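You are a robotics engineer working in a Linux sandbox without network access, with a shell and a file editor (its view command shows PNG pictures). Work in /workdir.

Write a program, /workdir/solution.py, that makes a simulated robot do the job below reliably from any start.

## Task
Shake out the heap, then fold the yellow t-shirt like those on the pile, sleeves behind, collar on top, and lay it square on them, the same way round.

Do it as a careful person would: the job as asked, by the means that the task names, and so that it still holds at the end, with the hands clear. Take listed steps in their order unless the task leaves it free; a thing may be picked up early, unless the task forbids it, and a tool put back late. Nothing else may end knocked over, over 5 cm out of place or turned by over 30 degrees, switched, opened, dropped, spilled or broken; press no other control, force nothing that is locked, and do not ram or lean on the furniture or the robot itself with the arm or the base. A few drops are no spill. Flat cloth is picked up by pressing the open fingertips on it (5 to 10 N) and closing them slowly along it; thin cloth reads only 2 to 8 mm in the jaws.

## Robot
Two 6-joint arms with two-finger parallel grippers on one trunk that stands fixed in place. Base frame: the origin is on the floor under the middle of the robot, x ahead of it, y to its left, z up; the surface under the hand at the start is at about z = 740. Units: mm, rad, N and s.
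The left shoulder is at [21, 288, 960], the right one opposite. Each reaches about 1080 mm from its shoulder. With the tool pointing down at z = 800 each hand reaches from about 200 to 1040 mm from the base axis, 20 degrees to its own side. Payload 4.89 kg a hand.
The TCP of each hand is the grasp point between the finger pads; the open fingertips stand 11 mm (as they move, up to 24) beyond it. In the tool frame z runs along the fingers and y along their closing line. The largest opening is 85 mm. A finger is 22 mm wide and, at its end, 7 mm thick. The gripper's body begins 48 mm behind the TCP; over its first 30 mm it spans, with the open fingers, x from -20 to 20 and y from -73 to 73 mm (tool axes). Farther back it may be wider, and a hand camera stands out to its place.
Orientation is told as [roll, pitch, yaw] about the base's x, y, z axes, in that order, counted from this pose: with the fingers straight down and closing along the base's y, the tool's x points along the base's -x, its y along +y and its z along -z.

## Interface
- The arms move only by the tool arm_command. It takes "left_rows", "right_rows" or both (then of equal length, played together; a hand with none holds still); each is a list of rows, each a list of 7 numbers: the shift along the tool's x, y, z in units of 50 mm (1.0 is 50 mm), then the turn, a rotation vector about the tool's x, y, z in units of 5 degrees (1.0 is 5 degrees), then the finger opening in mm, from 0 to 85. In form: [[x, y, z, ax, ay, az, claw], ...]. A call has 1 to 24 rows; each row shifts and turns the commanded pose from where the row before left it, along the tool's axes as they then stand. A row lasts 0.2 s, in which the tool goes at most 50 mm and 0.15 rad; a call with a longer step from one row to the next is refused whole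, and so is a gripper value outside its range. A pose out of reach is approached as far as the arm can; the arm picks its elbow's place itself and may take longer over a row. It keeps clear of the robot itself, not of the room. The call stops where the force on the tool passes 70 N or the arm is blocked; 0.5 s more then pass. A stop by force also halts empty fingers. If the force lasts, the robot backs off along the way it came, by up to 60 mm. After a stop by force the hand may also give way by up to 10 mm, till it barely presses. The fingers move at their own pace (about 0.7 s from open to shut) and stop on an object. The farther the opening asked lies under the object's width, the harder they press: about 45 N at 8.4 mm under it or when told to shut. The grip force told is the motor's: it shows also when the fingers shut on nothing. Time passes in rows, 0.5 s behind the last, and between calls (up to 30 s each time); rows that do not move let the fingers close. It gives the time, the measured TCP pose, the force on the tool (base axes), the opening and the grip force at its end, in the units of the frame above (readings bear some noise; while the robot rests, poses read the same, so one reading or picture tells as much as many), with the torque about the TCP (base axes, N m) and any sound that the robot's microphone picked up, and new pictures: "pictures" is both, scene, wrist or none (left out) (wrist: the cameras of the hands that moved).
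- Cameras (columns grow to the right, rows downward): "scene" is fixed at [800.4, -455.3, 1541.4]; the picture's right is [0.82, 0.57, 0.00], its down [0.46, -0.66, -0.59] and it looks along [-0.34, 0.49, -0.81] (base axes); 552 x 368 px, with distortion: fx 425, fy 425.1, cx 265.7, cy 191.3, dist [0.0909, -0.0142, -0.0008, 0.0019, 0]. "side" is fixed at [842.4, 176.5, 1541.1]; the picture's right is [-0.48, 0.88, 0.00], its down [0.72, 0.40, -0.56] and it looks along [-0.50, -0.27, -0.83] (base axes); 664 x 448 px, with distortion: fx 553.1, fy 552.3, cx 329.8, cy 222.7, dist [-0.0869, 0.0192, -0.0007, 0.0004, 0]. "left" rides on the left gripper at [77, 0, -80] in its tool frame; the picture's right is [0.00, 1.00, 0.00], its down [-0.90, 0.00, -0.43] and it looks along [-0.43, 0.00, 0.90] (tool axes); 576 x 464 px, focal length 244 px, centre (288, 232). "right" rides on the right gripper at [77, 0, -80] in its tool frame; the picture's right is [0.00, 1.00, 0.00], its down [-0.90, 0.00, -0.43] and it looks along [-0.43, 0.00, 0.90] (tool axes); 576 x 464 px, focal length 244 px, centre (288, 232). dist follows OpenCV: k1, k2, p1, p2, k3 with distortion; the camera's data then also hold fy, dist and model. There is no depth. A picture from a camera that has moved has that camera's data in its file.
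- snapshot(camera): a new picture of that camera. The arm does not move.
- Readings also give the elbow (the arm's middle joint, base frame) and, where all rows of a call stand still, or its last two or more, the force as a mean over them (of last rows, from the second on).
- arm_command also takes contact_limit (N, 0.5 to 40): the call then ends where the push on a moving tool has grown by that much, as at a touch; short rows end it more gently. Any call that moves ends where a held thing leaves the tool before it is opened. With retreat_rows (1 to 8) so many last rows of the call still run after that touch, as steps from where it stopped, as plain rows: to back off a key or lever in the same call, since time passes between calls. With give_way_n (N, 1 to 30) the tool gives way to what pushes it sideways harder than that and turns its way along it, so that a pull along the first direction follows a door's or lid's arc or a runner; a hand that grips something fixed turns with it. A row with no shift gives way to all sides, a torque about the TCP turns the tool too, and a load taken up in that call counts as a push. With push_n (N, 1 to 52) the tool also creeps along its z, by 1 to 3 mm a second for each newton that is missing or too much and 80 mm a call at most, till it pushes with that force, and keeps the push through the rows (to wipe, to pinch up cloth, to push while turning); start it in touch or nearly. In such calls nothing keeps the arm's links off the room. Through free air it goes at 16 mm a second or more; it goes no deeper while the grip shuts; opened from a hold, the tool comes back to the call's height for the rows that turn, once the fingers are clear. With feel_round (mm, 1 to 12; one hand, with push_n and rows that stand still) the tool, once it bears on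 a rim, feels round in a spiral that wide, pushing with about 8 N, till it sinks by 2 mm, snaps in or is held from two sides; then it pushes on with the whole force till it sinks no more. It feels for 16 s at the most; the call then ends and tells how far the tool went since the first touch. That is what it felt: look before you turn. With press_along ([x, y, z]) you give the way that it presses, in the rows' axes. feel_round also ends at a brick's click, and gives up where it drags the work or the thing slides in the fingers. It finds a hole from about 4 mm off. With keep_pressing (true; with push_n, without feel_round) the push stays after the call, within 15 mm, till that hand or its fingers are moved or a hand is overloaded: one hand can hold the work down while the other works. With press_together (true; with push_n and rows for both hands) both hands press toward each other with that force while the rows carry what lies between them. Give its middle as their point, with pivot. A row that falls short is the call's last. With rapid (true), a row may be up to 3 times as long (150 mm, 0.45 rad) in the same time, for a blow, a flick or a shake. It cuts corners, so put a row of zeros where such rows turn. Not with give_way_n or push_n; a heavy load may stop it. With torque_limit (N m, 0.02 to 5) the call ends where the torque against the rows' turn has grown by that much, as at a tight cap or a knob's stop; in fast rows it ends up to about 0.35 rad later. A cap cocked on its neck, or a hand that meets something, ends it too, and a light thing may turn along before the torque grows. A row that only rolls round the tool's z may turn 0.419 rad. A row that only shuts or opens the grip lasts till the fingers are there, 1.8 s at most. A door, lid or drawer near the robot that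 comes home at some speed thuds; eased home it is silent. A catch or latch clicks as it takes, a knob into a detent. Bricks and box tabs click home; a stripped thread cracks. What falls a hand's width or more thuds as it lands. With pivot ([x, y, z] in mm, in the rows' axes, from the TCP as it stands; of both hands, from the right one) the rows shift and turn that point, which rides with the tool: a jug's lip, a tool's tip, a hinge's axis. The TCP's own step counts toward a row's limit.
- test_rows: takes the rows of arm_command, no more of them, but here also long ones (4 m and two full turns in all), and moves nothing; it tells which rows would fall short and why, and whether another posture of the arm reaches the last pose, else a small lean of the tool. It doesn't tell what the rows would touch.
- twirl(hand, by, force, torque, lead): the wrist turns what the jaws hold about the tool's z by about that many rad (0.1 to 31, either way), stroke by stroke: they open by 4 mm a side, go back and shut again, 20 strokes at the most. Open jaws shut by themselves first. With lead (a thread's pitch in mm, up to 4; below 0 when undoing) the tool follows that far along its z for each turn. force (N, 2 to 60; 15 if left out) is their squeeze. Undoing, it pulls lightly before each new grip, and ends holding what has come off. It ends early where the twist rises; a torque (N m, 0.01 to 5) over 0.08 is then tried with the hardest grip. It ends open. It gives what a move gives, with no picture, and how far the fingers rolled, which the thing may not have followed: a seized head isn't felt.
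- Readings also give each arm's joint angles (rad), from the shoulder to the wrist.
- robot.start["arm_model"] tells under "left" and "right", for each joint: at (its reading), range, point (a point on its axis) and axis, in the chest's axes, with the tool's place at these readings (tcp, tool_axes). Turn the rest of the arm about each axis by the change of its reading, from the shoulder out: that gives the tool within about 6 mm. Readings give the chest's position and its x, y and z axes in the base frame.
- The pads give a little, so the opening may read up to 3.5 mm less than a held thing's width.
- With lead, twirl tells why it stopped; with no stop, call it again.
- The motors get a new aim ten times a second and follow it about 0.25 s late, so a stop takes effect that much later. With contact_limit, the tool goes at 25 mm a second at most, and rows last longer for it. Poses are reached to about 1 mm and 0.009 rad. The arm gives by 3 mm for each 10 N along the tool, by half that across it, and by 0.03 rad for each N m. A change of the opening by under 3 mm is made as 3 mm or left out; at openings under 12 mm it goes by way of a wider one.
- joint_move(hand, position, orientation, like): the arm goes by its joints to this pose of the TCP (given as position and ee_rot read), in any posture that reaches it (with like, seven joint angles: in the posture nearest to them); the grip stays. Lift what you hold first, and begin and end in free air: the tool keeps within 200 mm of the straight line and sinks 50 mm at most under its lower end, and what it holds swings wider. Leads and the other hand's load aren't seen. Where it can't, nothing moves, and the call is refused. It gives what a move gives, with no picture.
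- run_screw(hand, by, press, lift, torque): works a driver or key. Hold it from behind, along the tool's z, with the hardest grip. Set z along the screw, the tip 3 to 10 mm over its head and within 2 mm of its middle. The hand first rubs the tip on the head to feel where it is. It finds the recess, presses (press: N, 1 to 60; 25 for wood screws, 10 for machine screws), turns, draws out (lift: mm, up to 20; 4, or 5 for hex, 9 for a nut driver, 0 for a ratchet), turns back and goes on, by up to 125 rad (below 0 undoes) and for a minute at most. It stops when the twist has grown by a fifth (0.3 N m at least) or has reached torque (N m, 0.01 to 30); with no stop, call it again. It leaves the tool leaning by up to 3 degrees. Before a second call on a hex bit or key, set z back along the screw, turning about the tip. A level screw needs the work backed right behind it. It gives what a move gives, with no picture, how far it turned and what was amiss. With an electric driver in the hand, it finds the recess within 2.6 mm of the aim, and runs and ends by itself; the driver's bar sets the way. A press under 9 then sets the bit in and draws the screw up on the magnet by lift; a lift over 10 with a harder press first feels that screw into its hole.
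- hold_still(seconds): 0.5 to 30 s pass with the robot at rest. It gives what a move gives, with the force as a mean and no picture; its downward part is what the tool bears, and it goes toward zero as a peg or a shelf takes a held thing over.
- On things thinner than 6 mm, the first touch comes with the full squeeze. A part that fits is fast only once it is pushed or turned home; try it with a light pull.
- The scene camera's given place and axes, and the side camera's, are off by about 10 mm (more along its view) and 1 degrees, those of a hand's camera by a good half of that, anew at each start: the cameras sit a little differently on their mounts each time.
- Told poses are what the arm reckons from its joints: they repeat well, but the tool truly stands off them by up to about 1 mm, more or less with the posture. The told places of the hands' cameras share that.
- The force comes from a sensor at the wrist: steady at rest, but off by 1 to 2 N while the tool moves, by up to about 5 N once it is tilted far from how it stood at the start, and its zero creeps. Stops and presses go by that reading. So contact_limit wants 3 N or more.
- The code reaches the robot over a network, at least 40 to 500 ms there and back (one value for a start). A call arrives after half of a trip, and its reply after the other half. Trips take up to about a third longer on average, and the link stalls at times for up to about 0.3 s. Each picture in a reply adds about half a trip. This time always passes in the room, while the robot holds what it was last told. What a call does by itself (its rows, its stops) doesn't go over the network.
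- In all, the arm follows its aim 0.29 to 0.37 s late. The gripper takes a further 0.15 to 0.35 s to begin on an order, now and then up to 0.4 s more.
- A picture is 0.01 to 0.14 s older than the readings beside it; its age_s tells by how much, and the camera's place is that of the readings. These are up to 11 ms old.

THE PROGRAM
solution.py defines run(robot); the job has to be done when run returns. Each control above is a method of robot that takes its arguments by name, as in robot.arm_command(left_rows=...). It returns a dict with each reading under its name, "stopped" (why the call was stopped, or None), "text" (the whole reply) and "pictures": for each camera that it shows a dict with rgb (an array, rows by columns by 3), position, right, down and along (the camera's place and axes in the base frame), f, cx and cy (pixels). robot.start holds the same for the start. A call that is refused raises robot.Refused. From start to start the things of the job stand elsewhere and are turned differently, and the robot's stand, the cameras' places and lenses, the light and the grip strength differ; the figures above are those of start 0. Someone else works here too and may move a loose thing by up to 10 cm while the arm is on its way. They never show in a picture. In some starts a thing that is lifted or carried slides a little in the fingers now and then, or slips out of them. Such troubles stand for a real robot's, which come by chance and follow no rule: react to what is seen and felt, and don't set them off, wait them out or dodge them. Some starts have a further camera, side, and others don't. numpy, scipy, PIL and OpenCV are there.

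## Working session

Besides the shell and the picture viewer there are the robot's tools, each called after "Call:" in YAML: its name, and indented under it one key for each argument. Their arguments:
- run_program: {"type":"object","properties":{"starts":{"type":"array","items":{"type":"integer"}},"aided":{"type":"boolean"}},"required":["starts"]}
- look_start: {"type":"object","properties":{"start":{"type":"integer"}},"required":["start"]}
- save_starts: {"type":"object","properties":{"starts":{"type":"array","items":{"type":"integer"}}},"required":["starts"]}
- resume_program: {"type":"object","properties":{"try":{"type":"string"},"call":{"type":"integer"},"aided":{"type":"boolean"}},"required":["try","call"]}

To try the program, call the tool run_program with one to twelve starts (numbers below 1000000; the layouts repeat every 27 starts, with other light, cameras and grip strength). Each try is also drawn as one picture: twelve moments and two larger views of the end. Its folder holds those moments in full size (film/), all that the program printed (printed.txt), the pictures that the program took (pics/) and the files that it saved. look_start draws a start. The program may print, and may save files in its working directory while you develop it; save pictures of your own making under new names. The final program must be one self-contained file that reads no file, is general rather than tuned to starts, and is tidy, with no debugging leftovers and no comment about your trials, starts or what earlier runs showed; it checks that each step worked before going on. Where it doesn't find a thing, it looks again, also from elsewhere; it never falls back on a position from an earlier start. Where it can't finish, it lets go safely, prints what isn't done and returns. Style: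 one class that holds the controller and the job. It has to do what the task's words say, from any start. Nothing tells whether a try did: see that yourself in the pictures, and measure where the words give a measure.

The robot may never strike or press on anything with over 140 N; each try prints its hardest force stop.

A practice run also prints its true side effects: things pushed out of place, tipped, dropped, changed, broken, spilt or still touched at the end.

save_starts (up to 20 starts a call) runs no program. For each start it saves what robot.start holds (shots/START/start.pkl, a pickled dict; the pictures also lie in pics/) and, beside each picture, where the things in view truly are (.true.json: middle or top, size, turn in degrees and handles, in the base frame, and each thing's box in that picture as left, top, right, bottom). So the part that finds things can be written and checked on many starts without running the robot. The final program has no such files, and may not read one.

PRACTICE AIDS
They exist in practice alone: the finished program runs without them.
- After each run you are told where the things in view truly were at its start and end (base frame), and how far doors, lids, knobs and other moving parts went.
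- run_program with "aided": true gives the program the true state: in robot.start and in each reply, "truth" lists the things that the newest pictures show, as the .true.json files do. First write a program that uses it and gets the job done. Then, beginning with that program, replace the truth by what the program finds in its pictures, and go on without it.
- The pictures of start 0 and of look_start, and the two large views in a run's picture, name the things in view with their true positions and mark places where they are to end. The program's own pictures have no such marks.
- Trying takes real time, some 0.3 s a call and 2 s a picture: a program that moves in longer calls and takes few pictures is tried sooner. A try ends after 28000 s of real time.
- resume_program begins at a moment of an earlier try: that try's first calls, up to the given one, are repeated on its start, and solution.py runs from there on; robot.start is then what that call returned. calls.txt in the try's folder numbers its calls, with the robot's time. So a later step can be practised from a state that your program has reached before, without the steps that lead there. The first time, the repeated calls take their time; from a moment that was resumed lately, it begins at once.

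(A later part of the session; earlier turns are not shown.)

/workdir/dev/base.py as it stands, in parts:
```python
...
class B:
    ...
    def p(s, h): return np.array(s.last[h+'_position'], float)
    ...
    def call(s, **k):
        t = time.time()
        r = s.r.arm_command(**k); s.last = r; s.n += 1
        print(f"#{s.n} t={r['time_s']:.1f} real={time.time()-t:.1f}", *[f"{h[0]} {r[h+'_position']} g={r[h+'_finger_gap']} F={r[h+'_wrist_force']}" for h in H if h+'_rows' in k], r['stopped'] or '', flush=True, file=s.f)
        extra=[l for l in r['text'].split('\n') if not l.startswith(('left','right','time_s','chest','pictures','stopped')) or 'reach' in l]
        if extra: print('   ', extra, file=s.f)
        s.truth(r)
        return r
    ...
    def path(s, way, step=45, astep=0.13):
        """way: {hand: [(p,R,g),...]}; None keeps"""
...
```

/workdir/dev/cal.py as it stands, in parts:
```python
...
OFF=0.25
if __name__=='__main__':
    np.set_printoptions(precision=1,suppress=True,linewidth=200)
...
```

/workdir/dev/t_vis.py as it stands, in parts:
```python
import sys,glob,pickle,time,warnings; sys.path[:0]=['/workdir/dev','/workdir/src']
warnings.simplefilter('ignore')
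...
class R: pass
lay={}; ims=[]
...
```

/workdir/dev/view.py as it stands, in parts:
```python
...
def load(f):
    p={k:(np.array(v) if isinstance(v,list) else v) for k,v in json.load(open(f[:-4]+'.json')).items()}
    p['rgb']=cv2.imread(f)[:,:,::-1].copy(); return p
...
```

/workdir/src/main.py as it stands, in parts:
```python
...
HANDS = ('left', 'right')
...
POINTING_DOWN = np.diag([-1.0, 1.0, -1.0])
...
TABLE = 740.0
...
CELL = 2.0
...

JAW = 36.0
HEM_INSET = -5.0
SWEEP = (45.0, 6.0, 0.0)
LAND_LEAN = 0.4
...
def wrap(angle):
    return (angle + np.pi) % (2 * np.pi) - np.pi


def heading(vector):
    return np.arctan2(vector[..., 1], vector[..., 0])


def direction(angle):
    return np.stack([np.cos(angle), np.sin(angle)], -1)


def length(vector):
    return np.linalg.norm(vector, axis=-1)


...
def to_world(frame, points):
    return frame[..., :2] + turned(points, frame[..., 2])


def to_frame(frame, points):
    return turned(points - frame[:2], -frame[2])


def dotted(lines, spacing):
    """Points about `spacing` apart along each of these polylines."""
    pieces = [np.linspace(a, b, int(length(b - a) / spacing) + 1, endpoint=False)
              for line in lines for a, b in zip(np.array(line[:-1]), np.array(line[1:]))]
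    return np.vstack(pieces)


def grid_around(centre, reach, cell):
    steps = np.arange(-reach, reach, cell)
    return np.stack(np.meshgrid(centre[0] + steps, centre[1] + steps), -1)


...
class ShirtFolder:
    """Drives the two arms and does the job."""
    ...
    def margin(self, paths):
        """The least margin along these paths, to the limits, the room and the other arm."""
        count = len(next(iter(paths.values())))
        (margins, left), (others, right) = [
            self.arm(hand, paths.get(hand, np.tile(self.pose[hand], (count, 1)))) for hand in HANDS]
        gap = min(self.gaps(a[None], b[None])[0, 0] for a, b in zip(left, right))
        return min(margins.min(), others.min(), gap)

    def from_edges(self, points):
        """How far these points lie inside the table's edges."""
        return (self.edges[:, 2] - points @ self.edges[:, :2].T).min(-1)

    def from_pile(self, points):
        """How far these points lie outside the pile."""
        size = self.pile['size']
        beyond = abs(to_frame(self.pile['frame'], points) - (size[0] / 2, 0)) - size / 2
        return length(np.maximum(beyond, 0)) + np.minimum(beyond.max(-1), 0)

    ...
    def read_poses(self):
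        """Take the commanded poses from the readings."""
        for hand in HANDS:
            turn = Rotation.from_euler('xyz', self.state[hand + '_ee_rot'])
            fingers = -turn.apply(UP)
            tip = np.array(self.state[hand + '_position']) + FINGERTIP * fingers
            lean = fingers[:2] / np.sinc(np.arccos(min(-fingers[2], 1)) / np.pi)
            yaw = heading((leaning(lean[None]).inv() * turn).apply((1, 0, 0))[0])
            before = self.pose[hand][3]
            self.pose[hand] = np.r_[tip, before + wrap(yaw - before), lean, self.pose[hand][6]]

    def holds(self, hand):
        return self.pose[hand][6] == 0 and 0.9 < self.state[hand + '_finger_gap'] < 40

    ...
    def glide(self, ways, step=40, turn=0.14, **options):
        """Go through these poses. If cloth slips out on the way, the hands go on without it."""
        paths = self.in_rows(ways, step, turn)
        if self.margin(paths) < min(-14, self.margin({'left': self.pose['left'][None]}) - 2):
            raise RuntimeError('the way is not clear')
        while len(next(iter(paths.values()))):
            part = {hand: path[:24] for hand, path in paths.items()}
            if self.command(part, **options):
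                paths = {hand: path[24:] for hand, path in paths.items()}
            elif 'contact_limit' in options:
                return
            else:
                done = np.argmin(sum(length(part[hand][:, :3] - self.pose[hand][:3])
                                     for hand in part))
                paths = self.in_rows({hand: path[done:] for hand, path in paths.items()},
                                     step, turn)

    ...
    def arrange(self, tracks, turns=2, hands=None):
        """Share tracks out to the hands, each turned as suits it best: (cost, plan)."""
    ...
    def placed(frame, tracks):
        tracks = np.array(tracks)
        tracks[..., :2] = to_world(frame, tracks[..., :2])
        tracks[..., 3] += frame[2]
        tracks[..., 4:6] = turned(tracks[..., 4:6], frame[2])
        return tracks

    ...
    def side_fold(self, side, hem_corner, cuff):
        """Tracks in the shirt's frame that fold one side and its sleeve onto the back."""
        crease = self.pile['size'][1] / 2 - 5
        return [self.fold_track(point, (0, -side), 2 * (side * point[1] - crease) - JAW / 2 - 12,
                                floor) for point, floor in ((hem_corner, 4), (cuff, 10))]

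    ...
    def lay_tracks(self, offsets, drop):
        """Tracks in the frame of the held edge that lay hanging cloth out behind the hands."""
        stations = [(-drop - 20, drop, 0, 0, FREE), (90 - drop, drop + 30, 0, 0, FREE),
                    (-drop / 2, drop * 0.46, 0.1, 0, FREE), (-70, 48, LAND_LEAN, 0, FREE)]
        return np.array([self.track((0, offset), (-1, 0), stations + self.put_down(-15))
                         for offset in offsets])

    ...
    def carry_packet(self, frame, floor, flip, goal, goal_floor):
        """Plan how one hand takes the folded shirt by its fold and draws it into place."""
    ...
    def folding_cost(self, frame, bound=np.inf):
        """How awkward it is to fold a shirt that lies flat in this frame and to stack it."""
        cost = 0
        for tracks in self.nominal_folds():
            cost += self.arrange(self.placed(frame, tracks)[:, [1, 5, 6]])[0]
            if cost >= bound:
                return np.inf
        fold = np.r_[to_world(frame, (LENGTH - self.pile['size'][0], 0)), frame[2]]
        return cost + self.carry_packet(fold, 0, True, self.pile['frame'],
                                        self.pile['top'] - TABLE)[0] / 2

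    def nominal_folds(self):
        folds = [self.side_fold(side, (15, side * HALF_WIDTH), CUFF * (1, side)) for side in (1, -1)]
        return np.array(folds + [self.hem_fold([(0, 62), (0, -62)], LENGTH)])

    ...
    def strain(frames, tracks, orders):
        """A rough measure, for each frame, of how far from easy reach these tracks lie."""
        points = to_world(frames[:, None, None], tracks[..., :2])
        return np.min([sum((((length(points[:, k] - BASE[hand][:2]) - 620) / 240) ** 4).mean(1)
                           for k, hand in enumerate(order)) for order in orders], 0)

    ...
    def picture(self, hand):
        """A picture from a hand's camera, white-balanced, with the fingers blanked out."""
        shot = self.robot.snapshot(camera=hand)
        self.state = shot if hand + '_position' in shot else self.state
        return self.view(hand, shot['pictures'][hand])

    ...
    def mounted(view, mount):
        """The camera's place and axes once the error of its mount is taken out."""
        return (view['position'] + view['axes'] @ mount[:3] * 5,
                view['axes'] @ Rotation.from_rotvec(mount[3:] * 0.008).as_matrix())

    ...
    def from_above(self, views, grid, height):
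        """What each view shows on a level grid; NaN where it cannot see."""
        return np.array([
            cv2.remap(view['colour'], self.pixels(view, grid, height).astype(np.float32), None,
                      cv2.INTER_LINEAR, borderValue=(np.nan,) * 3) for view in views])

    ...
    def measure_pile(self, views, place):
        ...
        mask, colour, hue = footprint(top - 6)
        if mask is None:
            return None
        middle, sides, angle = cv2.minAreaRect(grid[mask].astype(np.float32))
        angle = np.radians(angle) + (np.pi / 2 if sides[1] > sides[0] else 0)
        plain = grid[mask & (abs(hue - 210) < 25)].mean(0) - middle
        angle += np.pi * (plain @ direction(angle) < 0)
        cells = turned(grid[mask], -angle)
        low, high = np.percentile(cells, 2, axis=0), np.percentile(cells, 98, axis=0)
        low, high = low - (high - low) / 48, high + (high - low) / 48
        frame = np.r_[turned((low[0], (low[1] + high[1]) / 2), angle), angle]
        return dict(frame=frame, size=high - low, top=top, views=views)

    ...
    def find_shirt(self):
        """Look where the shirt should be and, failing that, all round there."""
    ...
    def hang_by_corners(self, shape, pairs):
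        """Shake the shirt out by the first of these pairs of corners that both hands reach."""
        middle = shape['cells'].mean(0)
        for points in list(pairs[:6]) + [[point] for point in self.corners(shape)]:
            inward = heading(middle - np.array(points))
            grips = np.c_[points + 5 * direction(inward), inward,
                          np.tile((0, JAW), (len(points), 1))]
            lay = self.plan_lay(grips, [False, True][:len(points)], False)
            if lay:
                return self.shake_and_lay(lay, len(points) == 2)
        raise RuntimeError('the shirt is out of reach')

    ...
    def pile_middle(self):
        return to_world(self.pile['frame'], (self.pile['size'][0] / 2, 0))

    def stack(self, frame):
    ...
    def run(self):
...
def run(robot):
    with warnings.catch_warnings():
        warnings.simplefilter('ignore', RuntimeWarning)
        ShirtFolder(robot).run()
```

View /workdir/tmp/v.jpg

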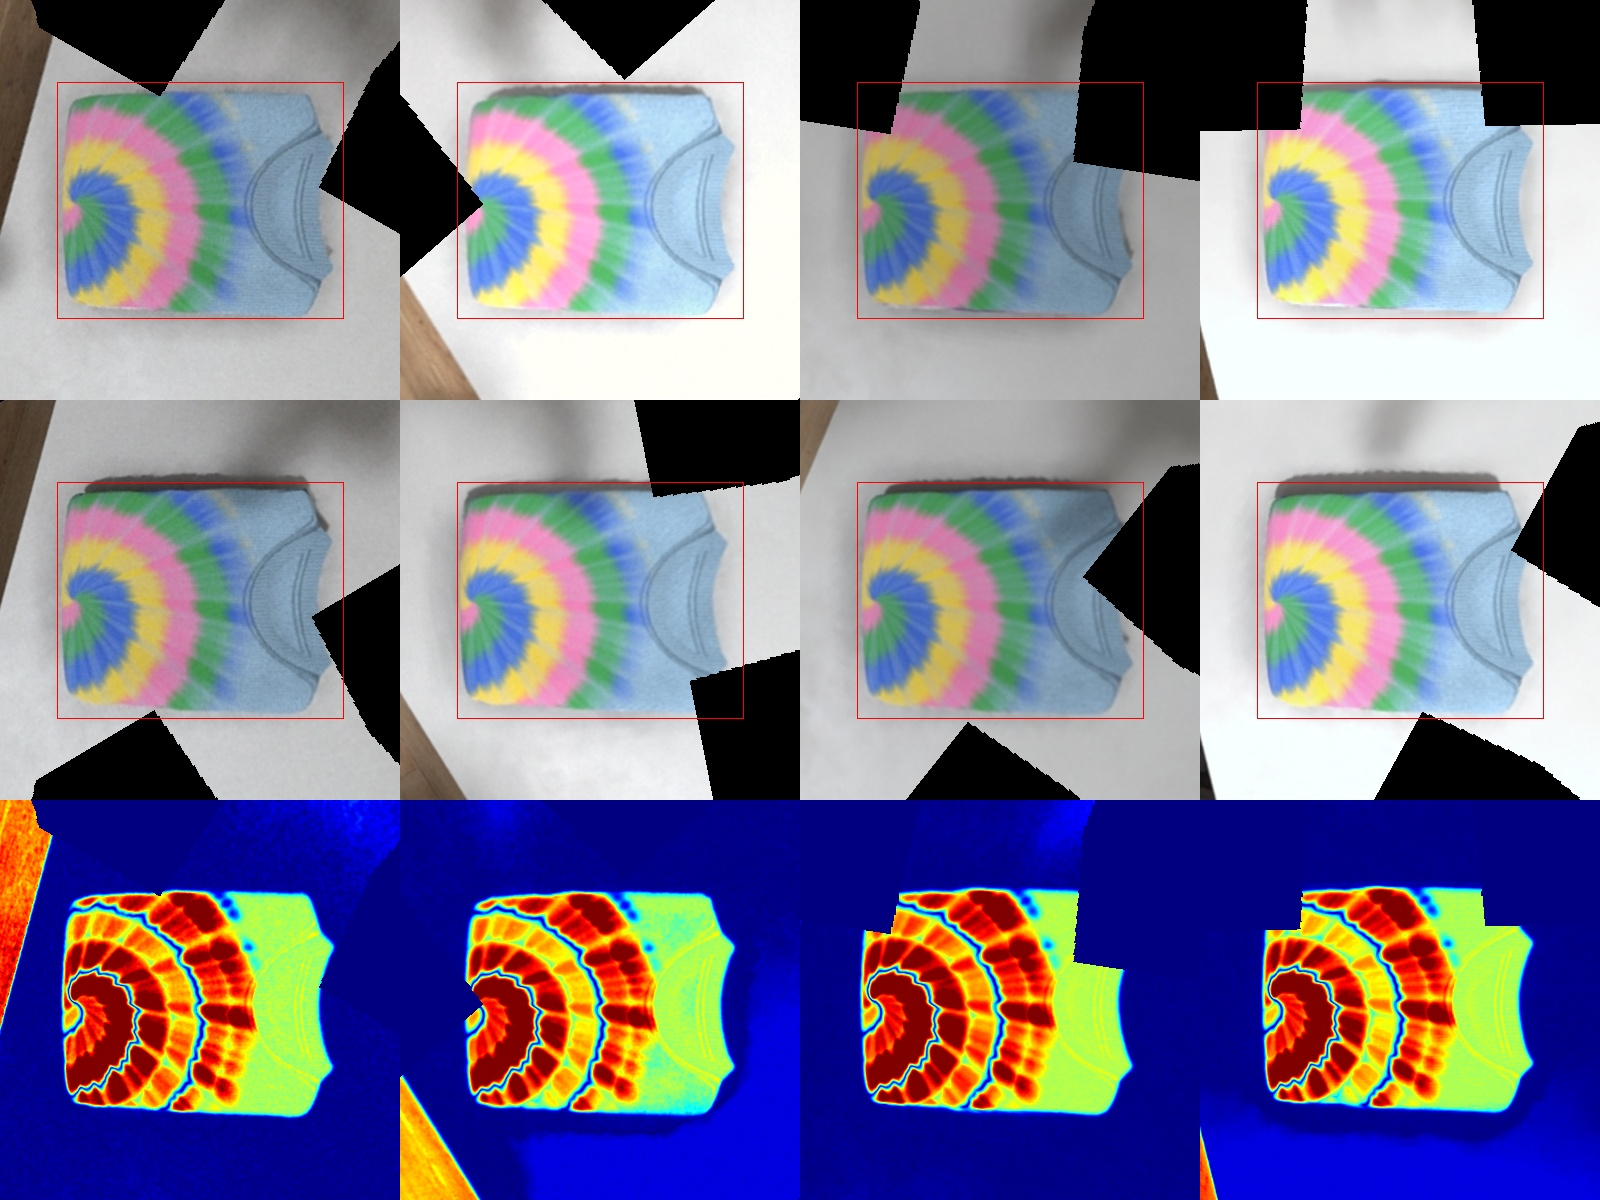

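```bash
cd /workdir; python3 - <<'E'
import re
s=open('src/main.py').read()
s=s.replace("""        low, high = np.percentile(cells, 2, axis=0), np.percentile(cells, 98, axis=0)
        low, high = low - (high - low) / 48, high + (high - low) / 48
""","""        low, high = np.percentile(cells, 0.3, axis=0) - 4, np.percentile(cells, 99.7, axis=0) + 4
""")
s=s.replace("points + 5 * direction(inward)","points + CORNER_INSET * direction(inward)").replace("JAW = 36.0\n","JAW = 36.0\nCORNER_INSET = 18.0\n",1).replace("HEM_INSET = -5.0","HEM_INSET = -2.0")
open('src/main.py','w').write(s)
E
python3 dev/t_vis.py | grep pile | cut -c1-150
cat > dev/mock.py <<'E'
import sys,glob,pickle,time,warnings,traceback; sys.path[:0]=['/workdir/dev','/workdir/src']
warnings.simplefilter('ignore')
from main import *
np.set_printoptions(precision=1,suppress=True,linewidth=200)
class Robot:
    class Refused(Exception): pass
    def __init__(s,n):
        s.start=pickle.load(open(f'/workdir/shots/{n}/start.pkl','rb')); s.t=0; s.n=0
        s.p={h:np.array(s.start[h+'_position']) for h in HANDS}; s.R={h:Rotation.from_euler('xyz',s.start[h+'_ee_rot']).as_matrix()@POINTING_DOWN for h in HANDS}; s.g={h:85 for h in HANDS}
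    def reply(s,stopped=None):
        r=dict(stopped=stopped,text='',time_s=s.t,pictures=s.start['pictures'])
        for h in HANDS:
            r[h+'_position']=s.p[h].tolist(); r[h+'_ee_rot']=Rotation.from_matrix(s.R[h]@POINTING_DOWN).as_euler('xyz').tolist(); r[h+'_finger_gap']=max(s.g[h],3); r[h+'_wrist_force']=[0,0,0]
        return r
    def arm_command(s,**k):
        s.n+=1; m=3 if k.get('rapid') else 1; hs=[h for h in HANDS if h+'_rows' in k]; n=len(k[hs[0]+'_rows']); assert 1<=n<=24 and all(len(k[h+'_rows'])==n for h in hs)
        for i in range(n):
            for h in hs:
                r=np.array(k[h+'_rows'][i]); v=np.radians(r[3:6]*5)
                if length(r[:3])>m or length(v)>0.15*m or not 0<=r[6]<=85: raise s.Refused(f'row {r}')
                s.p[h]=s.p[h]+s.R[h]@r[:3]*50; s.R[h]=s.R[h]@Rotation.from_rotvec(v).as_matrix(); s.g[h]=r[6]
            s.t+=.2
            if 'contact_limit' in k and length(s.p['left']-s.p['right'])>400: return s.reply('changed by as much as was asked')
        s.t+=.7; return s.reply()
    def snapshot(s,camera): return s.reply()
    def hold_still(s,seconds): s.t+=seconds; return s.reply()
def sym(P): P=np.array(P,float); return np.r_[P,P[::-1]*(1,-1)]
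FLAT=sym([(0,154),(250,158),(245,185),(315,228),(385,145),(425,52),(436,48)])
class M(ShirtFolder):
    def setup(s,L,up): s.L=L; s.up=up; t=L['tips']; s.f=np.r_[t.mean(0),heading(t[0]-t[1])]; s.poly=np.array([(120,0),(60,60),(-60,60),(-120,0),(-60,-60),(60,-60)],float); s.pr=False; s.log=[]; s.low=99; s.folds=0
    def survey(s,views): s.edges=s.L['edges']; s.walls=s.L['walls']; s.shirt_place=s.L['heap']; P=s.L['pile']; return to_world(P['frame'],(110,0))
    def measure_pile(s,v,p): return dict(s.L['pile'],top=778,size=np.array([222.,185.]))
    def picture(s,h): return None
    def command(s,paths,**k):
        s.low=min(s.low,s.margin(paths)); return super().command(paths,**k)
    def measure_shirt(s,v,place):
        grid=grid_around(place,440,CELL); m=np.zeros(grid.shape[:2],'u1'); cv2.fillPoly(m,[((to_world(s.f,s.poly)-grid[0,0])/CELL).round().astype('i4')],1); m=m>0
        d=ndimage.distance_transform_edt(m)-ndimage.distance_transform_edt(~m)
        return dict(cells=grid[m],printed=(length(to_frame(s.f,grid[m])-(235,0))<150)&s.pr,origin=grid[0,0],depth=ndimage.gaussian_filter(d,1)*CELL)
    def plan_lay(s,*a):
        t=time.process_time(); r=super().plan_lay(*a); s.log.append(f"plan{len(a[0])}{'H' if a[2] else 'c'} {time.process_time()-t:.0f}s "+(f"{r['cost']:.1f} ({r['frame'][0]:.0f},{r['frame'][1]:.0f},{np.degrees(r['frame'][2]):.0f})" if r else 'NONE')); return r
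    def shake_and_lay(s,lay,stretch):
        r=super().shake_and_lay(lay,stretch)
        if len(lay['plan'])==1: s.f=lay['frame']; s.poly=np.array([(0,0),(100,60),(250,50),(330,0),(250,-50),(100,-60)],float)
        elif stretch: s.f=np.r_[to_world(lay['frame'],(270,0)),lay['frame'][2]+np.pi]; s.poly=sym([(0,154),(220,158),(250,200),(285,215)]); s.pr=s.up
        else: s.f=lay['frame']; s.poly=FLAT; s.pr=False
        return r
    def fold(s,frame,tracks):
        r=super().fold(frame,tracks); s.folds+=1
        if s.folds==1: s.poly=np.c_[s.poly[:,0],np.minimum(s.poly[:,1],92)]
        if s.folds==2: s.poly=np.c_[s.poly[:,0],np.maximum(s.poly[:,1],-92)]
        if s.folds==3: s.poly=np.c_[np.maximum(s.poly[:,0],214),s.poly[:,1]]
        return r
if __name__=='__main__':
    LS=pickle.load(open('/workdir/dev/layouts.pkl','rb'))
    for n in [int(a) for a in sys.argv[1:]] or LS:
        for up in (True,False):
            r=Robot(n); s=M(r); s.setup(LS[n],up); t=time.time()
            try: s.run()
            except Exception: traceback.print_exc()
            print(n,up,f'sim {r.t:.0f}s calls {r.n} real {time.time()-t:.0f} low {s.low:.0f} folds {s.folds}',s.log,flush=True)
E
export OMP_NUM_THREADS=1 OPENBLAS_NUM_THREADS=1; timeout 550 python3 dev/mock.py 0 2 & timeout 550 python3 dev/mock.py 6 13; wait
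```

```text
0 1.5 heap [665. -60.] [654.0, -61.0, 774.0] pile [ 398.8 -514.9] -104.0 [225.8 189.4] 772.0 ([402.0, -516.0, 771.0], -105.0, [407.0, -520.0, 750.0]) 
13 1.3 heap [530. 400.] [526.0, 395.0, 774.0] pile [341.6 -92.7] -85.3 [223.4 188.1] 772.0 ([345.0, -94.0, 771.0], -85.0, [354.0, -89.0, 750.0]) 2
16 1.3 heap [750.  95.] [760.0, 108.0, 774.0] pile [ 965.7 -470.7] -45.7 [222.4 218.5] 750.0 None 2
19 1.3 heap [810. -85.] [815.0, -88.0, 774.0] pile [ 959.1 -514.1] -26.1 [215.4 184.8] 778.0 None 2
2 1.3 heap [560. 485.] [561.0, 484.0, 774.0] pile [991.2 323. ] -1.2 [217.9 212.6] 750.0 None 2
21 1.2 heap [510. 440.] [510.0, 443.0, 774.0] pile [940.3 301.9] 16.3 [223.8 189. ] 774.0 ([937.0, 304.0, 771.0], 15.0, [930.0, 311.0, 750.0]) 2
22 1.2 heap [645.   5.] [648.0, 6.0, 774.0] pile [ 880.1 -419.5] -66.5 [219.9 185.3] 780.0 ([884.0, -417.0, 771.0], -68.0, [886.0, -413.0, 750.0]) 2
24 1.2 heap [755. -80.] [757.0, -83.0, 774.0] pile [ 534.2 -554.4] -93.7 [222.7 187.7] 774.0 ([536.0, -553.0, 771.0], -95.0, [543.0, -557.0, 750.0]) 2
26 1.2 heap [830. -10.] [811.0, -11.0, 774.0] pile [ 583.5 -582.2] -75.4 [215.7 180.7] 786.0 ([587.0, -581.0, 771.0], -76.0, [594.0, -573.0, 750.0]) 2
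6 1.2 heap [765.  25.] [767.0, 39.0, 774.0] pile [ 942.6 -506. ] -48.9 [223.9 221. ] 750.0 None 2
8 1.3 heap [685. 110.] [692.0, 108.0, 774.0] pile [ 811.7 -357.9] -12.1 [227.  191.5] 768.0 ([812.0, -353.0, 771.0], -13.0, [815.0, -350.0, 750.0]) 2
9 1.3 heap [485. 490.] [484.0, 485.0, 774.0] pile [964.4 305.6] 7.4 [220.6 211.4] 750.0 None 2
6 True sim 191s calls 74 real 2 low 4 folds 3 ['plan2c 0s 1.6 (790,-40,225)', 'plan2H 1s 10.6 (880,-130,180)']
0 True sim 190s calls 74 real 2 low 8 folds 3 ['plan2c 0s 0.2 (520,20,270)', 'plan2H 1s 8.8 (790,-160,180)']
6 False sim 193s calls 74 real 3 low 3 folds 3 ['plan2c 0s 1.6 (790,-40,225)', 'plan2H 2s 10.1 (490,-160,15)']
0 False sim 193s calls 74 real 4 low 7 folds 3 ['plan2c 0s 0.2 (520,20,270)', 'plan2H 3s 8.7 (400,-190,0)']
13 True sim 188s calls 72 real 4 low 7 folds 3 ['plan2c 0s 0.6 (760,230,165)', 'plan2H 3s 8.9 (700,-40,105)']
13 False sim 200s calls 76 real 3 low 2 folds 3 ['plan2c 0s 0.6 (760,230,165)', 'plan2H 1s 7.8 (400,260,345)']
Not done: the shirt would not lie flat
2 True sim 414s calls 165 real 51 low 1 folds 0 ['plan2c 0s 2.6 (760,410,180)', 'plan2H 4s NONE', 'plan2c 0s 2.4 (760,410,180)', 'plan2H 4s NONE', 'plan2c 0s 2.4 (760,410,180)', 'plan2H 4s NONE', 'plan2c 0s 2.4 (760,410,180)', 'plan2H 4s NONE', 'plan2c 0s 2.4 (760,410,180)', 'plan2H 4s NONE', 'plan2c 0s 2.4 (760,410,180)', 'plan2H 4s NONE', 'plan2c 0s 2.4 (760,410,180)', 'plan2H 4s NONE', 'plan2c 0s 2.4 (760,410,180)', 'plan2H 4s NONE', 'plan2c 0s 2.4 (760,410,180)', 'plan2H 4s NONE', 'plan2c 0s 2.4 (760,410,180)', 'plan2H 4s NONE', 'plan2c 0s 2.4 (760,410,180)', 'plan2H 4s NONE', 'plan2c 0s 2.4 (760,410,180)']
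Not done: the shirt would not lie flat
2 False sim 414s calls 165 real 50 low 1 folds 0 ['plan2c 0s 2.6 (760,410,180)', 'plan2H 4s NONE', 'plan2c 0s 2.4 (760,410,180)', 'plan2H 4s NONE', 'plan2c 0s 2.4 (760,410,180)', 'plan2H 4s NONE', 'plan2c 0s 2.4 (760,410,180)', 'plan2H 4s NONE', 'plan2c 0s 2.4 (760,410,180)', 'plan2H 4s NONE', 'plan2c 0s 2.4 (760,410,180)', 'plan2H 4s NONE', 'plan2c 0s 2.4 (760,410,180)', 'plan2H 4s NONE', 'plan2c 0s 2.4 (760,410,180)', 'plan2H 4s NONE', 'plan2c 0s 2.4 (760,410,180)', 'plan2H 4s NONE', 'plan2c 0s 2.4 (760,410,180)', 'plan2H 4s NONE', 'plan2c 0s 2.4 (760,410,180)', 'plan2H 4s NONE', 'plan2c 0s 2.4 (760,410,180)']
```

```bash
cd /workdir; export OMP_NUM_THREADS=1 OPENBLAS_NUM_THREADS=1; (timeout 550 python3 dev/mock.py 8 16 19 22 24 26 | cut -c1-200) & cat > tmp/a.py <<'E'
import sys; sys.path[:0]=['/workdir/dev']
from mock import *
LS=pickle.load(open('/workdir/dev/layouts.pkl','rb'))
for n in (2,9,21):
    r=Robot(n); s=M(r); s.setup(LS[n],True); s.survey(0); s.pile=s.measure_pile(0,0)
    frames = np.stack(np.meshgrid(np.arange(250, 1100, 30), np.arange(-700, 800, 30), np.arange(24) * np.pi / 12), -1).reshape(-1, 3)
    pts=to_world(frames[:,None],dotted(FLAT_OUTLINE,90)); room=np.minimum(s.from_edges(pts), s.from_pile(pts) - 30).min(1)
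    frames=frames[room>10]; room=room[room>10]
    rank=sum(s.strain(frames,t,(HANDS,HANDS[::-1])) for t in s.nominal_folds()[:,:,[1,5]])
    print(n,len(frames),s.edges[:,2],s.pile_middle())
    for i in np.argsort(rank)[:14]:
        f=frames[i]; c=[s.arrange(s.placed(f,t)[:,[1,5,6]])[0] for t in s.nominal_folds()]
        fold = np.r_[to_world(f, (LENGTH - s.pile['size'][0], 0)), f[2]]
        c.append(s.carry_packet(fold, 0, True, s.pile['frame'],38)[0])
        for sg in (1,-1):
            t=s.placed(f,s.lay_tracks(np.array([140,-140])*sg,461)); c.append(s.arrange(t,2,HANDS)[0])
        print('  ',f*(1,1,57.3),room[i].round(),rank[i].round(1),np.array(c))
E
python3 tmp/a.py > tmp/o.txt; wait; cat tmp/o.txt
```

```text
8 True sim 188s calls 74 real 3 low 2 folds 3 ['plan2c 1s 1.7 (730,-130,135)', 'plan2H 1s 5.6 (850,-10,180)']
8 False sim 208s calls 81 real 3 low 4 folds 3 ['plan2c 1s 1.7 (730,-130,135)', 'plan2H 2s 6.4 (400,-130,30)']
Not done: a fold is out of reach
16 True sim 100s calls 37 real 2 low 17 folds 0 ['plan2c 0s 2.5 (820,-10,225)', 'plan2H 1s 15.9 (760,110,255)']
16 False sim 195s calls 75 real 3 low 11 folds 3 ['plan2c 0s 2.5 (820,-10,225)', 'plan2H 1s 12.5 (520,-130,15)']
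Not done: the shirt would not lie flat
19 True sim 459s calls 187 real 35 low 15 folds 0 ['plan2c 0s 3.6 (820,-100,225)', 'plan2H 3s NONE', 'plan2c 0s 3.8 (820,-100,225)', 'plan2H 3s NONE', 'plan2c 0s 3.8 (820,-100,225)', 'plan2H 3s NONE',
Not done: the shirt would not lie flat
19 False sim 459s calls 187 real 37 low 15 folds 0 ['plan2c 0s 3.6 (820,-100,225)', 'plan2H 3s NONE', 'plan2c 0s 3.8 (820,-100,225)', 'plan2H 3s NONE', 'plan2c 0s 3.8 (820,-100,225)', 'plan2H 3s NONE'
22 True sim 189s calls 74 real 3 low 6 folds 3 ['plan2c 0s 0.6 (820,-10,210)', 'plan2H 2s 7.4 (850,-100,180)']
22 False sim 193s calls 74 real 4 low 5 folds 3 ['plan2c 0s 0.6 (820,-10,210)', 'plan2H 2s 7.3 (460,-130,15)']
24 True sim 186s calls 73 real 3 low 13 folds 3 ['plan2c 0s 0.3 (790,-190,180)', 'plan2H 1s 6.0 (790,-160,180)']
24 False sim 186s calls 72 real 3 low 7 folds 3 ['plan2c 0s 0.3 (790,-190,180)', 'plan2H 2s 6.4 (400,-190,0)']
26 True sim 184s calls 72 real 3 low 9 folds 3 ['plan2c 0s 0.1 (820,-130,195)', 'plan2H 2s 6.0 (850,-130,180)']
26 False sim 185s calls 72 real 3 low 17 folds 3 ['plan2c 0s 0.1 (820,-130,195)', 'plan2H 2s 5.3 (460,-160,0)']
2 555 [2610.   927.5 -362.5 -132.5] [991.2 325. ]
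   [610. 170.  90.] 19.0 11.0 [0.9 0.7 inf inf inf inf]
   [400. 380.   0.] 19.0 11.2 [inf 0.2 inf 4.3 inf inf]
   [640. 170.  90.] 21.0 12.4 [0.1 1.4 inf inf inf inf]
   [550. 200.  75.] 20.0 13.3 [0.  0.  inf 4.3 inf inf]
   [610. 200.  90.] 19.0 13.5 [0.5 1.3 inf 6.4 inf inf]
   [400. 410.   0.] 33.0 14.2 [inf 1.  inf 4.3 inf inf]
   [460. 290.  30.] 13.0 14.5 [0.3 0.  inf 4.3 inf inf]
   [640. 200.  90.] 22.0 15.3 [0.2 2.2 inf 6.6 inf inf]
   [700. 200. 105.] 18.0 15.6 [1.6 inf inf inf inf inf]
   [550. 230.  75.] 32.0 16.3 [0.  0.3 inf 4.3 inf inf]
   [610. 590. 270.] 19.0 16.4 [inf 1.  inf 4.3 inf inf]
   [610. 230.  90.] 19.0 16.6 [0.5 1.9 inf 5.9 inf inf]
   [460. 320.  30.] 13.0 17.6 [1.  0.  inf 4.3 inf inf]
   [400. 440.   0.] 34.0 18.1 [inf 1.  inf 4.3 inf inf]
9 1292 [2575.   932.5 -262.5 -132.5] [964.3 306.4]
   [340. 320.  15.] 38.0 8.5 [1.  0.  inf 3.3 inf inf]
   [370. 320.  15.] 26.0 9.0 [1.3 0.  inf 3.3 inf inf]
   [310. 380.   0.] 19.0 9.2 [inf 0.2 inf 3.3 5.6 inf]
   [280. 380.   0.] 17.0 9.3 [inf 0.2 inf 3.3 7.4 inf]
   [340. 380.   0.] 19.0 9.4 [inf 0.2 9.6 3.3 4.9 inf]
   [550. 170.  90.] 37.0 9.6 [3.2 0.  inf inf inf inf]
   [520. 170.  90.] 29.0 9.6 [inf 0.2 inf inf inf inf]
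   [580. 170.  90.] 37.0 10.1 [2.  0.3 inf inf inf inf]
   [370. 380.   0.] 19.0 10.1 [inf 0.2 9.9 3.3 4.8 inf]
   [370. 290.  30.] 24.0 10.3 [0.  0.  inf 3.3 inf inf]
   [430. 200.  75.] 19.0 10.4 [1.5 0.2 inf 3.3 inf inf]
   [460. 200.  75.] 28.0 10.5 [1.1 0.  inf 3.3 inf inf]
   [340. 350.  15.] 38.0 10.6 [2.3 0.  inf 3.3 inf inf]
   [490. 200.  75.] 28.0 11.1 [0.3 0.  inf 3.3 inf inf]
21 774 [ 935.9 -309.7 -140.9 2557.2] [940.6 301.1]
   [340. 380.   0.] 15.0 9.4 [inf 0.2 9.6 2.8 4.9 inf]
   [490. 200.  75.] 25.0 11.1 [0.3 0.  inf 2.8 inf inf]
   [340. 410.   0.] 19.0 11.9 [ inf  0.2 10.8  2.8  5.1  inf]
   [580. 200.  90.] 24.0 12.3 [1.3 0.5 inf 4.7 inf inf]
   [640. 200. 105.] 12.0 12.3 [ inf  inf  inf 11.1  inf  inf]
   [490. 230.  75.] 29.0 13.4 [0.3 0.  inf 2.8 inf inf]
   [370. 380.  15.] 10.0 14.0 [inf 0.2 inf 2.8 inf inf]
   [520. 230.  75.] 13.0 14.7 [0.  0.  inf 2.8 inf inf]
   [760. 380. 180.] 11.0 14.8 [2.5 inf inf 2.8 inf 3.3]
   [340. 440.   0.] 15.0 15.0 [inf 1.  inf 2.8 inf inf]
   [580. 230.  90.] 20.0 15.0 [0.9 1.3 inf 4.2 inf inf]
   [640. 230. 105.] 12.0 15.1 [ inf  inf  inf 11.1  inf  inf]
   [490. 260.  75.] 29.0 16.4 [0.2 0.  inf 2.8 inf inf]
   [760. 320. 165.] 13.0 16.4 [2.6 inf 3.1 2.8 inf 1.2]
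```

```bash
cd /workdir; python3 - <<'E'
s=open('src/main.py').read()
s=s.replace("cost += self.arrange(self.placed(frame, tracks)[:, [1, 5, 6]])[0]","cost += self.arrange(self.placed(frame, tracks))[0] / 2")
open('src/main.py','w').write(s)
E
cat > dev/wrap.py <<'E'


# ---- development wrapper
import os, re, time, pickle, traceback
np.set_printoptions(precision=1, suppress=True, linewidth=200)
class Logged:
    def __init__(s, robot):
        s.r = robot; s.start = robot.start; s.Refused = robot.Refused; s.f = open('log.txt', 'w'); s.n = 0; s.t0 = time.time(); s.last = None
    def say(s, *a): print(*a, file=s.f, flush=True)
    def __getattr__(s, name):
        def call(**k):
            t = time.time(); r = getattr(s.r, name)(**k); s.n += 1
            hs = [h for h in HANDS if h + '_rows' in k]
            if hs:
                s.say(f"#{s.n} t={r['time_s']:.0f} real={time.time()-t:.0f} n={len(k[hs[0]+'_rows'])}", *[f"{h[0]} {np.array(r[h+'_position']).round().astype(int).tolist()} g={r[h+'_finger_gap']} F={length(np.array(r[h+'_wrist_force'])):.0f}" for h in hs], *[x for x in k if 'rows' not in x], (r['stopped'] or '')[:110], *[l[:200] for l in r['text'].split('\n') if 'out of reach' in l])
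            for t in r.get('truth', []) or []:
                if 'yellow' in t['name']: s.last = t
            return r
        return call
    def truth(s):
        t = s.last
        if t: s.say('   T', np.array(t['own_corners'] + [t['neck']]).astype(int).tolist(), 'box', np.array(t['corners'])[:, :2].astype(int).tolist(), t['top_z'], t['lies_open'])
def startno(): return int(re.search(r'start(\d+)', os.getcwd()).group(1))
def traced(name):
    def f(s, *a, **k):
        s.robot.say(f'> {name} (after call {s.robot.n})'); r = getattr(ShirtFolder, name)(s, *a, **k)
        if name == 'plan_lay': s.robot.say('<', a[1:], r and (r['frame'] * (1, 1, 57.3), round(r['cost'], 1)))
        elif name in ('find_hem', 'body_lies_flat', 'sleeves_lie_flat', 'pinch', 'set_down'): s.robot.say('<', name, r)
        return r
    return f
class Dev(ShirtFolder):
    k = 0
    def keep(s, im, tag):
        s.k += 1; im = np.nan_to_num(im).clip(0, 255).astype('u1')[::-1, :, ::-1].copy(); cv2.putText(im, f'{startno()} c{s.robot.n} {tag}', (4, 16), 0, 0.55, (0, 0, 255), 2); cv2.imwrite(f'v{s.k:02d}.jpg', im)
    def look_at(s, place):
        views = super().look_at(place); s.robot.truth()
        z = TABLE + 4 if s.pile is None or s.from_pile(place) > 0 else s.pile['top'] + 10
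        g = grid_around(place, 300, 1.25); L = s.from_above(views, g, z)
        w = np.array([1 / (length(g - s.mounted(v, s.mounts[v['hand']])[0][:2]) + 30) ** 6 for v in views])[..., None] * ~np.isnan(L)
        s.keep(np.nansum(L * w, 0) / w.sum(0), '')
        pickle.dump(dict(place=place, views=[dict(v, colour=v['colour'].astype('f2'), grey=None, clear=None) for v in views], mounts=s.mounts, edges=s.edges, walls=s.walls, pile=s.pile and {k: x for k, x in s.pile.items() if k != 'views'}, truth=s.robot.last), open(f'v{s.k:02d}.pkl', 'wb'))
        return views
    def find_pile(s, place):
        r = super().find_pile(place); s.robot.say('pile', r and (s.pile_middle(), np.degrees(s.pile['frame'][2]).round(1), s.pile['size'], s.pile['top']), 'edges', s.edges[:, 2]); return r
    def fit(s, shape, edges, frame):
        f, m = super().fit(shape, edges, frame); s.robot.say('   fit', len(edges[0]), f * (1, 1, 57.3), m.mean().round(1), m.max().round(1)); return f, m
for _n in ('plan_lay', 'find_hem', 'body_lies_flat', 'sleeves_lie_flat', 'pinch', 'set_down', 'shake_and_lay', 'spread_sleeves', 'fold', 'fold_sides', 'fold_hem', 'stack', 'let_go'):
    if hasattr(ShirtFolder, _n): setattr(Dev, _n, traced(_n))
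def variant(cls): return cls
def run(robot):
    warnings.simplefilter('ignore'); r = Logged(robot)
    try: variant(Dev)(r).run()
    except Exception: r.say(traceback.format_exc()); print(traceback.format_exc()[-600:])
    r.say('END real', round(time.time() - r.t0))
E
cat > dev/v10.py <<'E'
STARTS = [324, 330, 332, 346, 348, 350, 337, 325, 327, 328, 335, 336]
def variant(cls):
    global HEM_INSET, SWEEP, PACKET_JAW, PACKET_INSET, LAND_LEAN
    i = STARTS.index(startno())
    HEM_INSET = [0, -5][i % 2]; SWEEP = [(45, 6, 0), (40, 8, 0.4), (45, 4, 0)][i % 3]
    PACKET_JAW, PACKET_INSET = [(50, 12), (60, 22), (70, 38), (44, 24)][i % 4]
    one_side = {8: 'A', 9: 'B', 10: 'C', 11: 'D'}.get(i); one_hem = i in (1, 3, 6, 7)
    class V(cls):
        def nominal_folds(s):
            return ShirtFolder.nominal_folds(s)
        def hem_fold(s, grips, L):
            if one_hem and getattr(s, 'now', 0): grips = [(np.mean([g[0] for g in grips]), 0)]
            return ShirtFolder.hem_fold(s, grips, L)
        def fold_hem(s, *a):
            s.now = 1; return super().fold_hem(*a)
        def fold_sides(s, shape, frame):
            s.count = 0; return super().fold_sides(shape, frame)
        def fold(s, frame, tracks):
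            s.count += 1
            if one_side and s.count == 2:
                hem, cuff = [t[1, :2] for t in tracks]; side = np.sign(hem[1])
                pts = dict(A=[(215, hem[1] + 3 * side)], B=[(262, side * 180)], C=[(110, hem[1]), cuff], D=[hem, cuff])[one_side]
                for j, p in enumerate(pts):
                    t = s.side_fold(side, p, p)[int(abs(p[1]) > 170)]
                    if one_side == 'D' and j == 0: t[2:, 0] += 15
                    r = super().fold(frame, [t])
                    if j + 1 < len(pts): s.find_shirt()
                return r
            return super().fold(frame, tracks)
    return V
E
cat src/main.py dev/wrap.py dev/v10.py > solution.py; python3 -c "import ast;ast.parse(open('solution.py').read())"; python3 -c "print([s%27 for s in [324, 330, 332, 346, 348, 350, 337, 325, 327, 328, 335, 336]])"; OMP_NUM_THREADS=1 python3 dev/mock.py 16 | cut -c1-200
```

```text
[0, 6, 8, 22, 24, 26, 13, 1, 3, 4, 11, 12]
Not done: the shirt would not lie flat
16 True sim 450s calls 187 real 57 low 1 folds 0 ['plan2c 0s 2.5 (820,-10,225)', 'plan2H 5s NONE', 'plan2c 0s 2.6 (820,-10,225)', 'plan2H 4s NONE', 'plan2c 0s 2.6 (820,-10,225)', 'plan2H 5s NONE', 'pl
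16 False sim 195s calls 75 real 4 low 11 folds 3 ['plan2c 0s 2.5 (820,-10,225)', 'plan2H 2s 11.1 (520,-130,15)']
```

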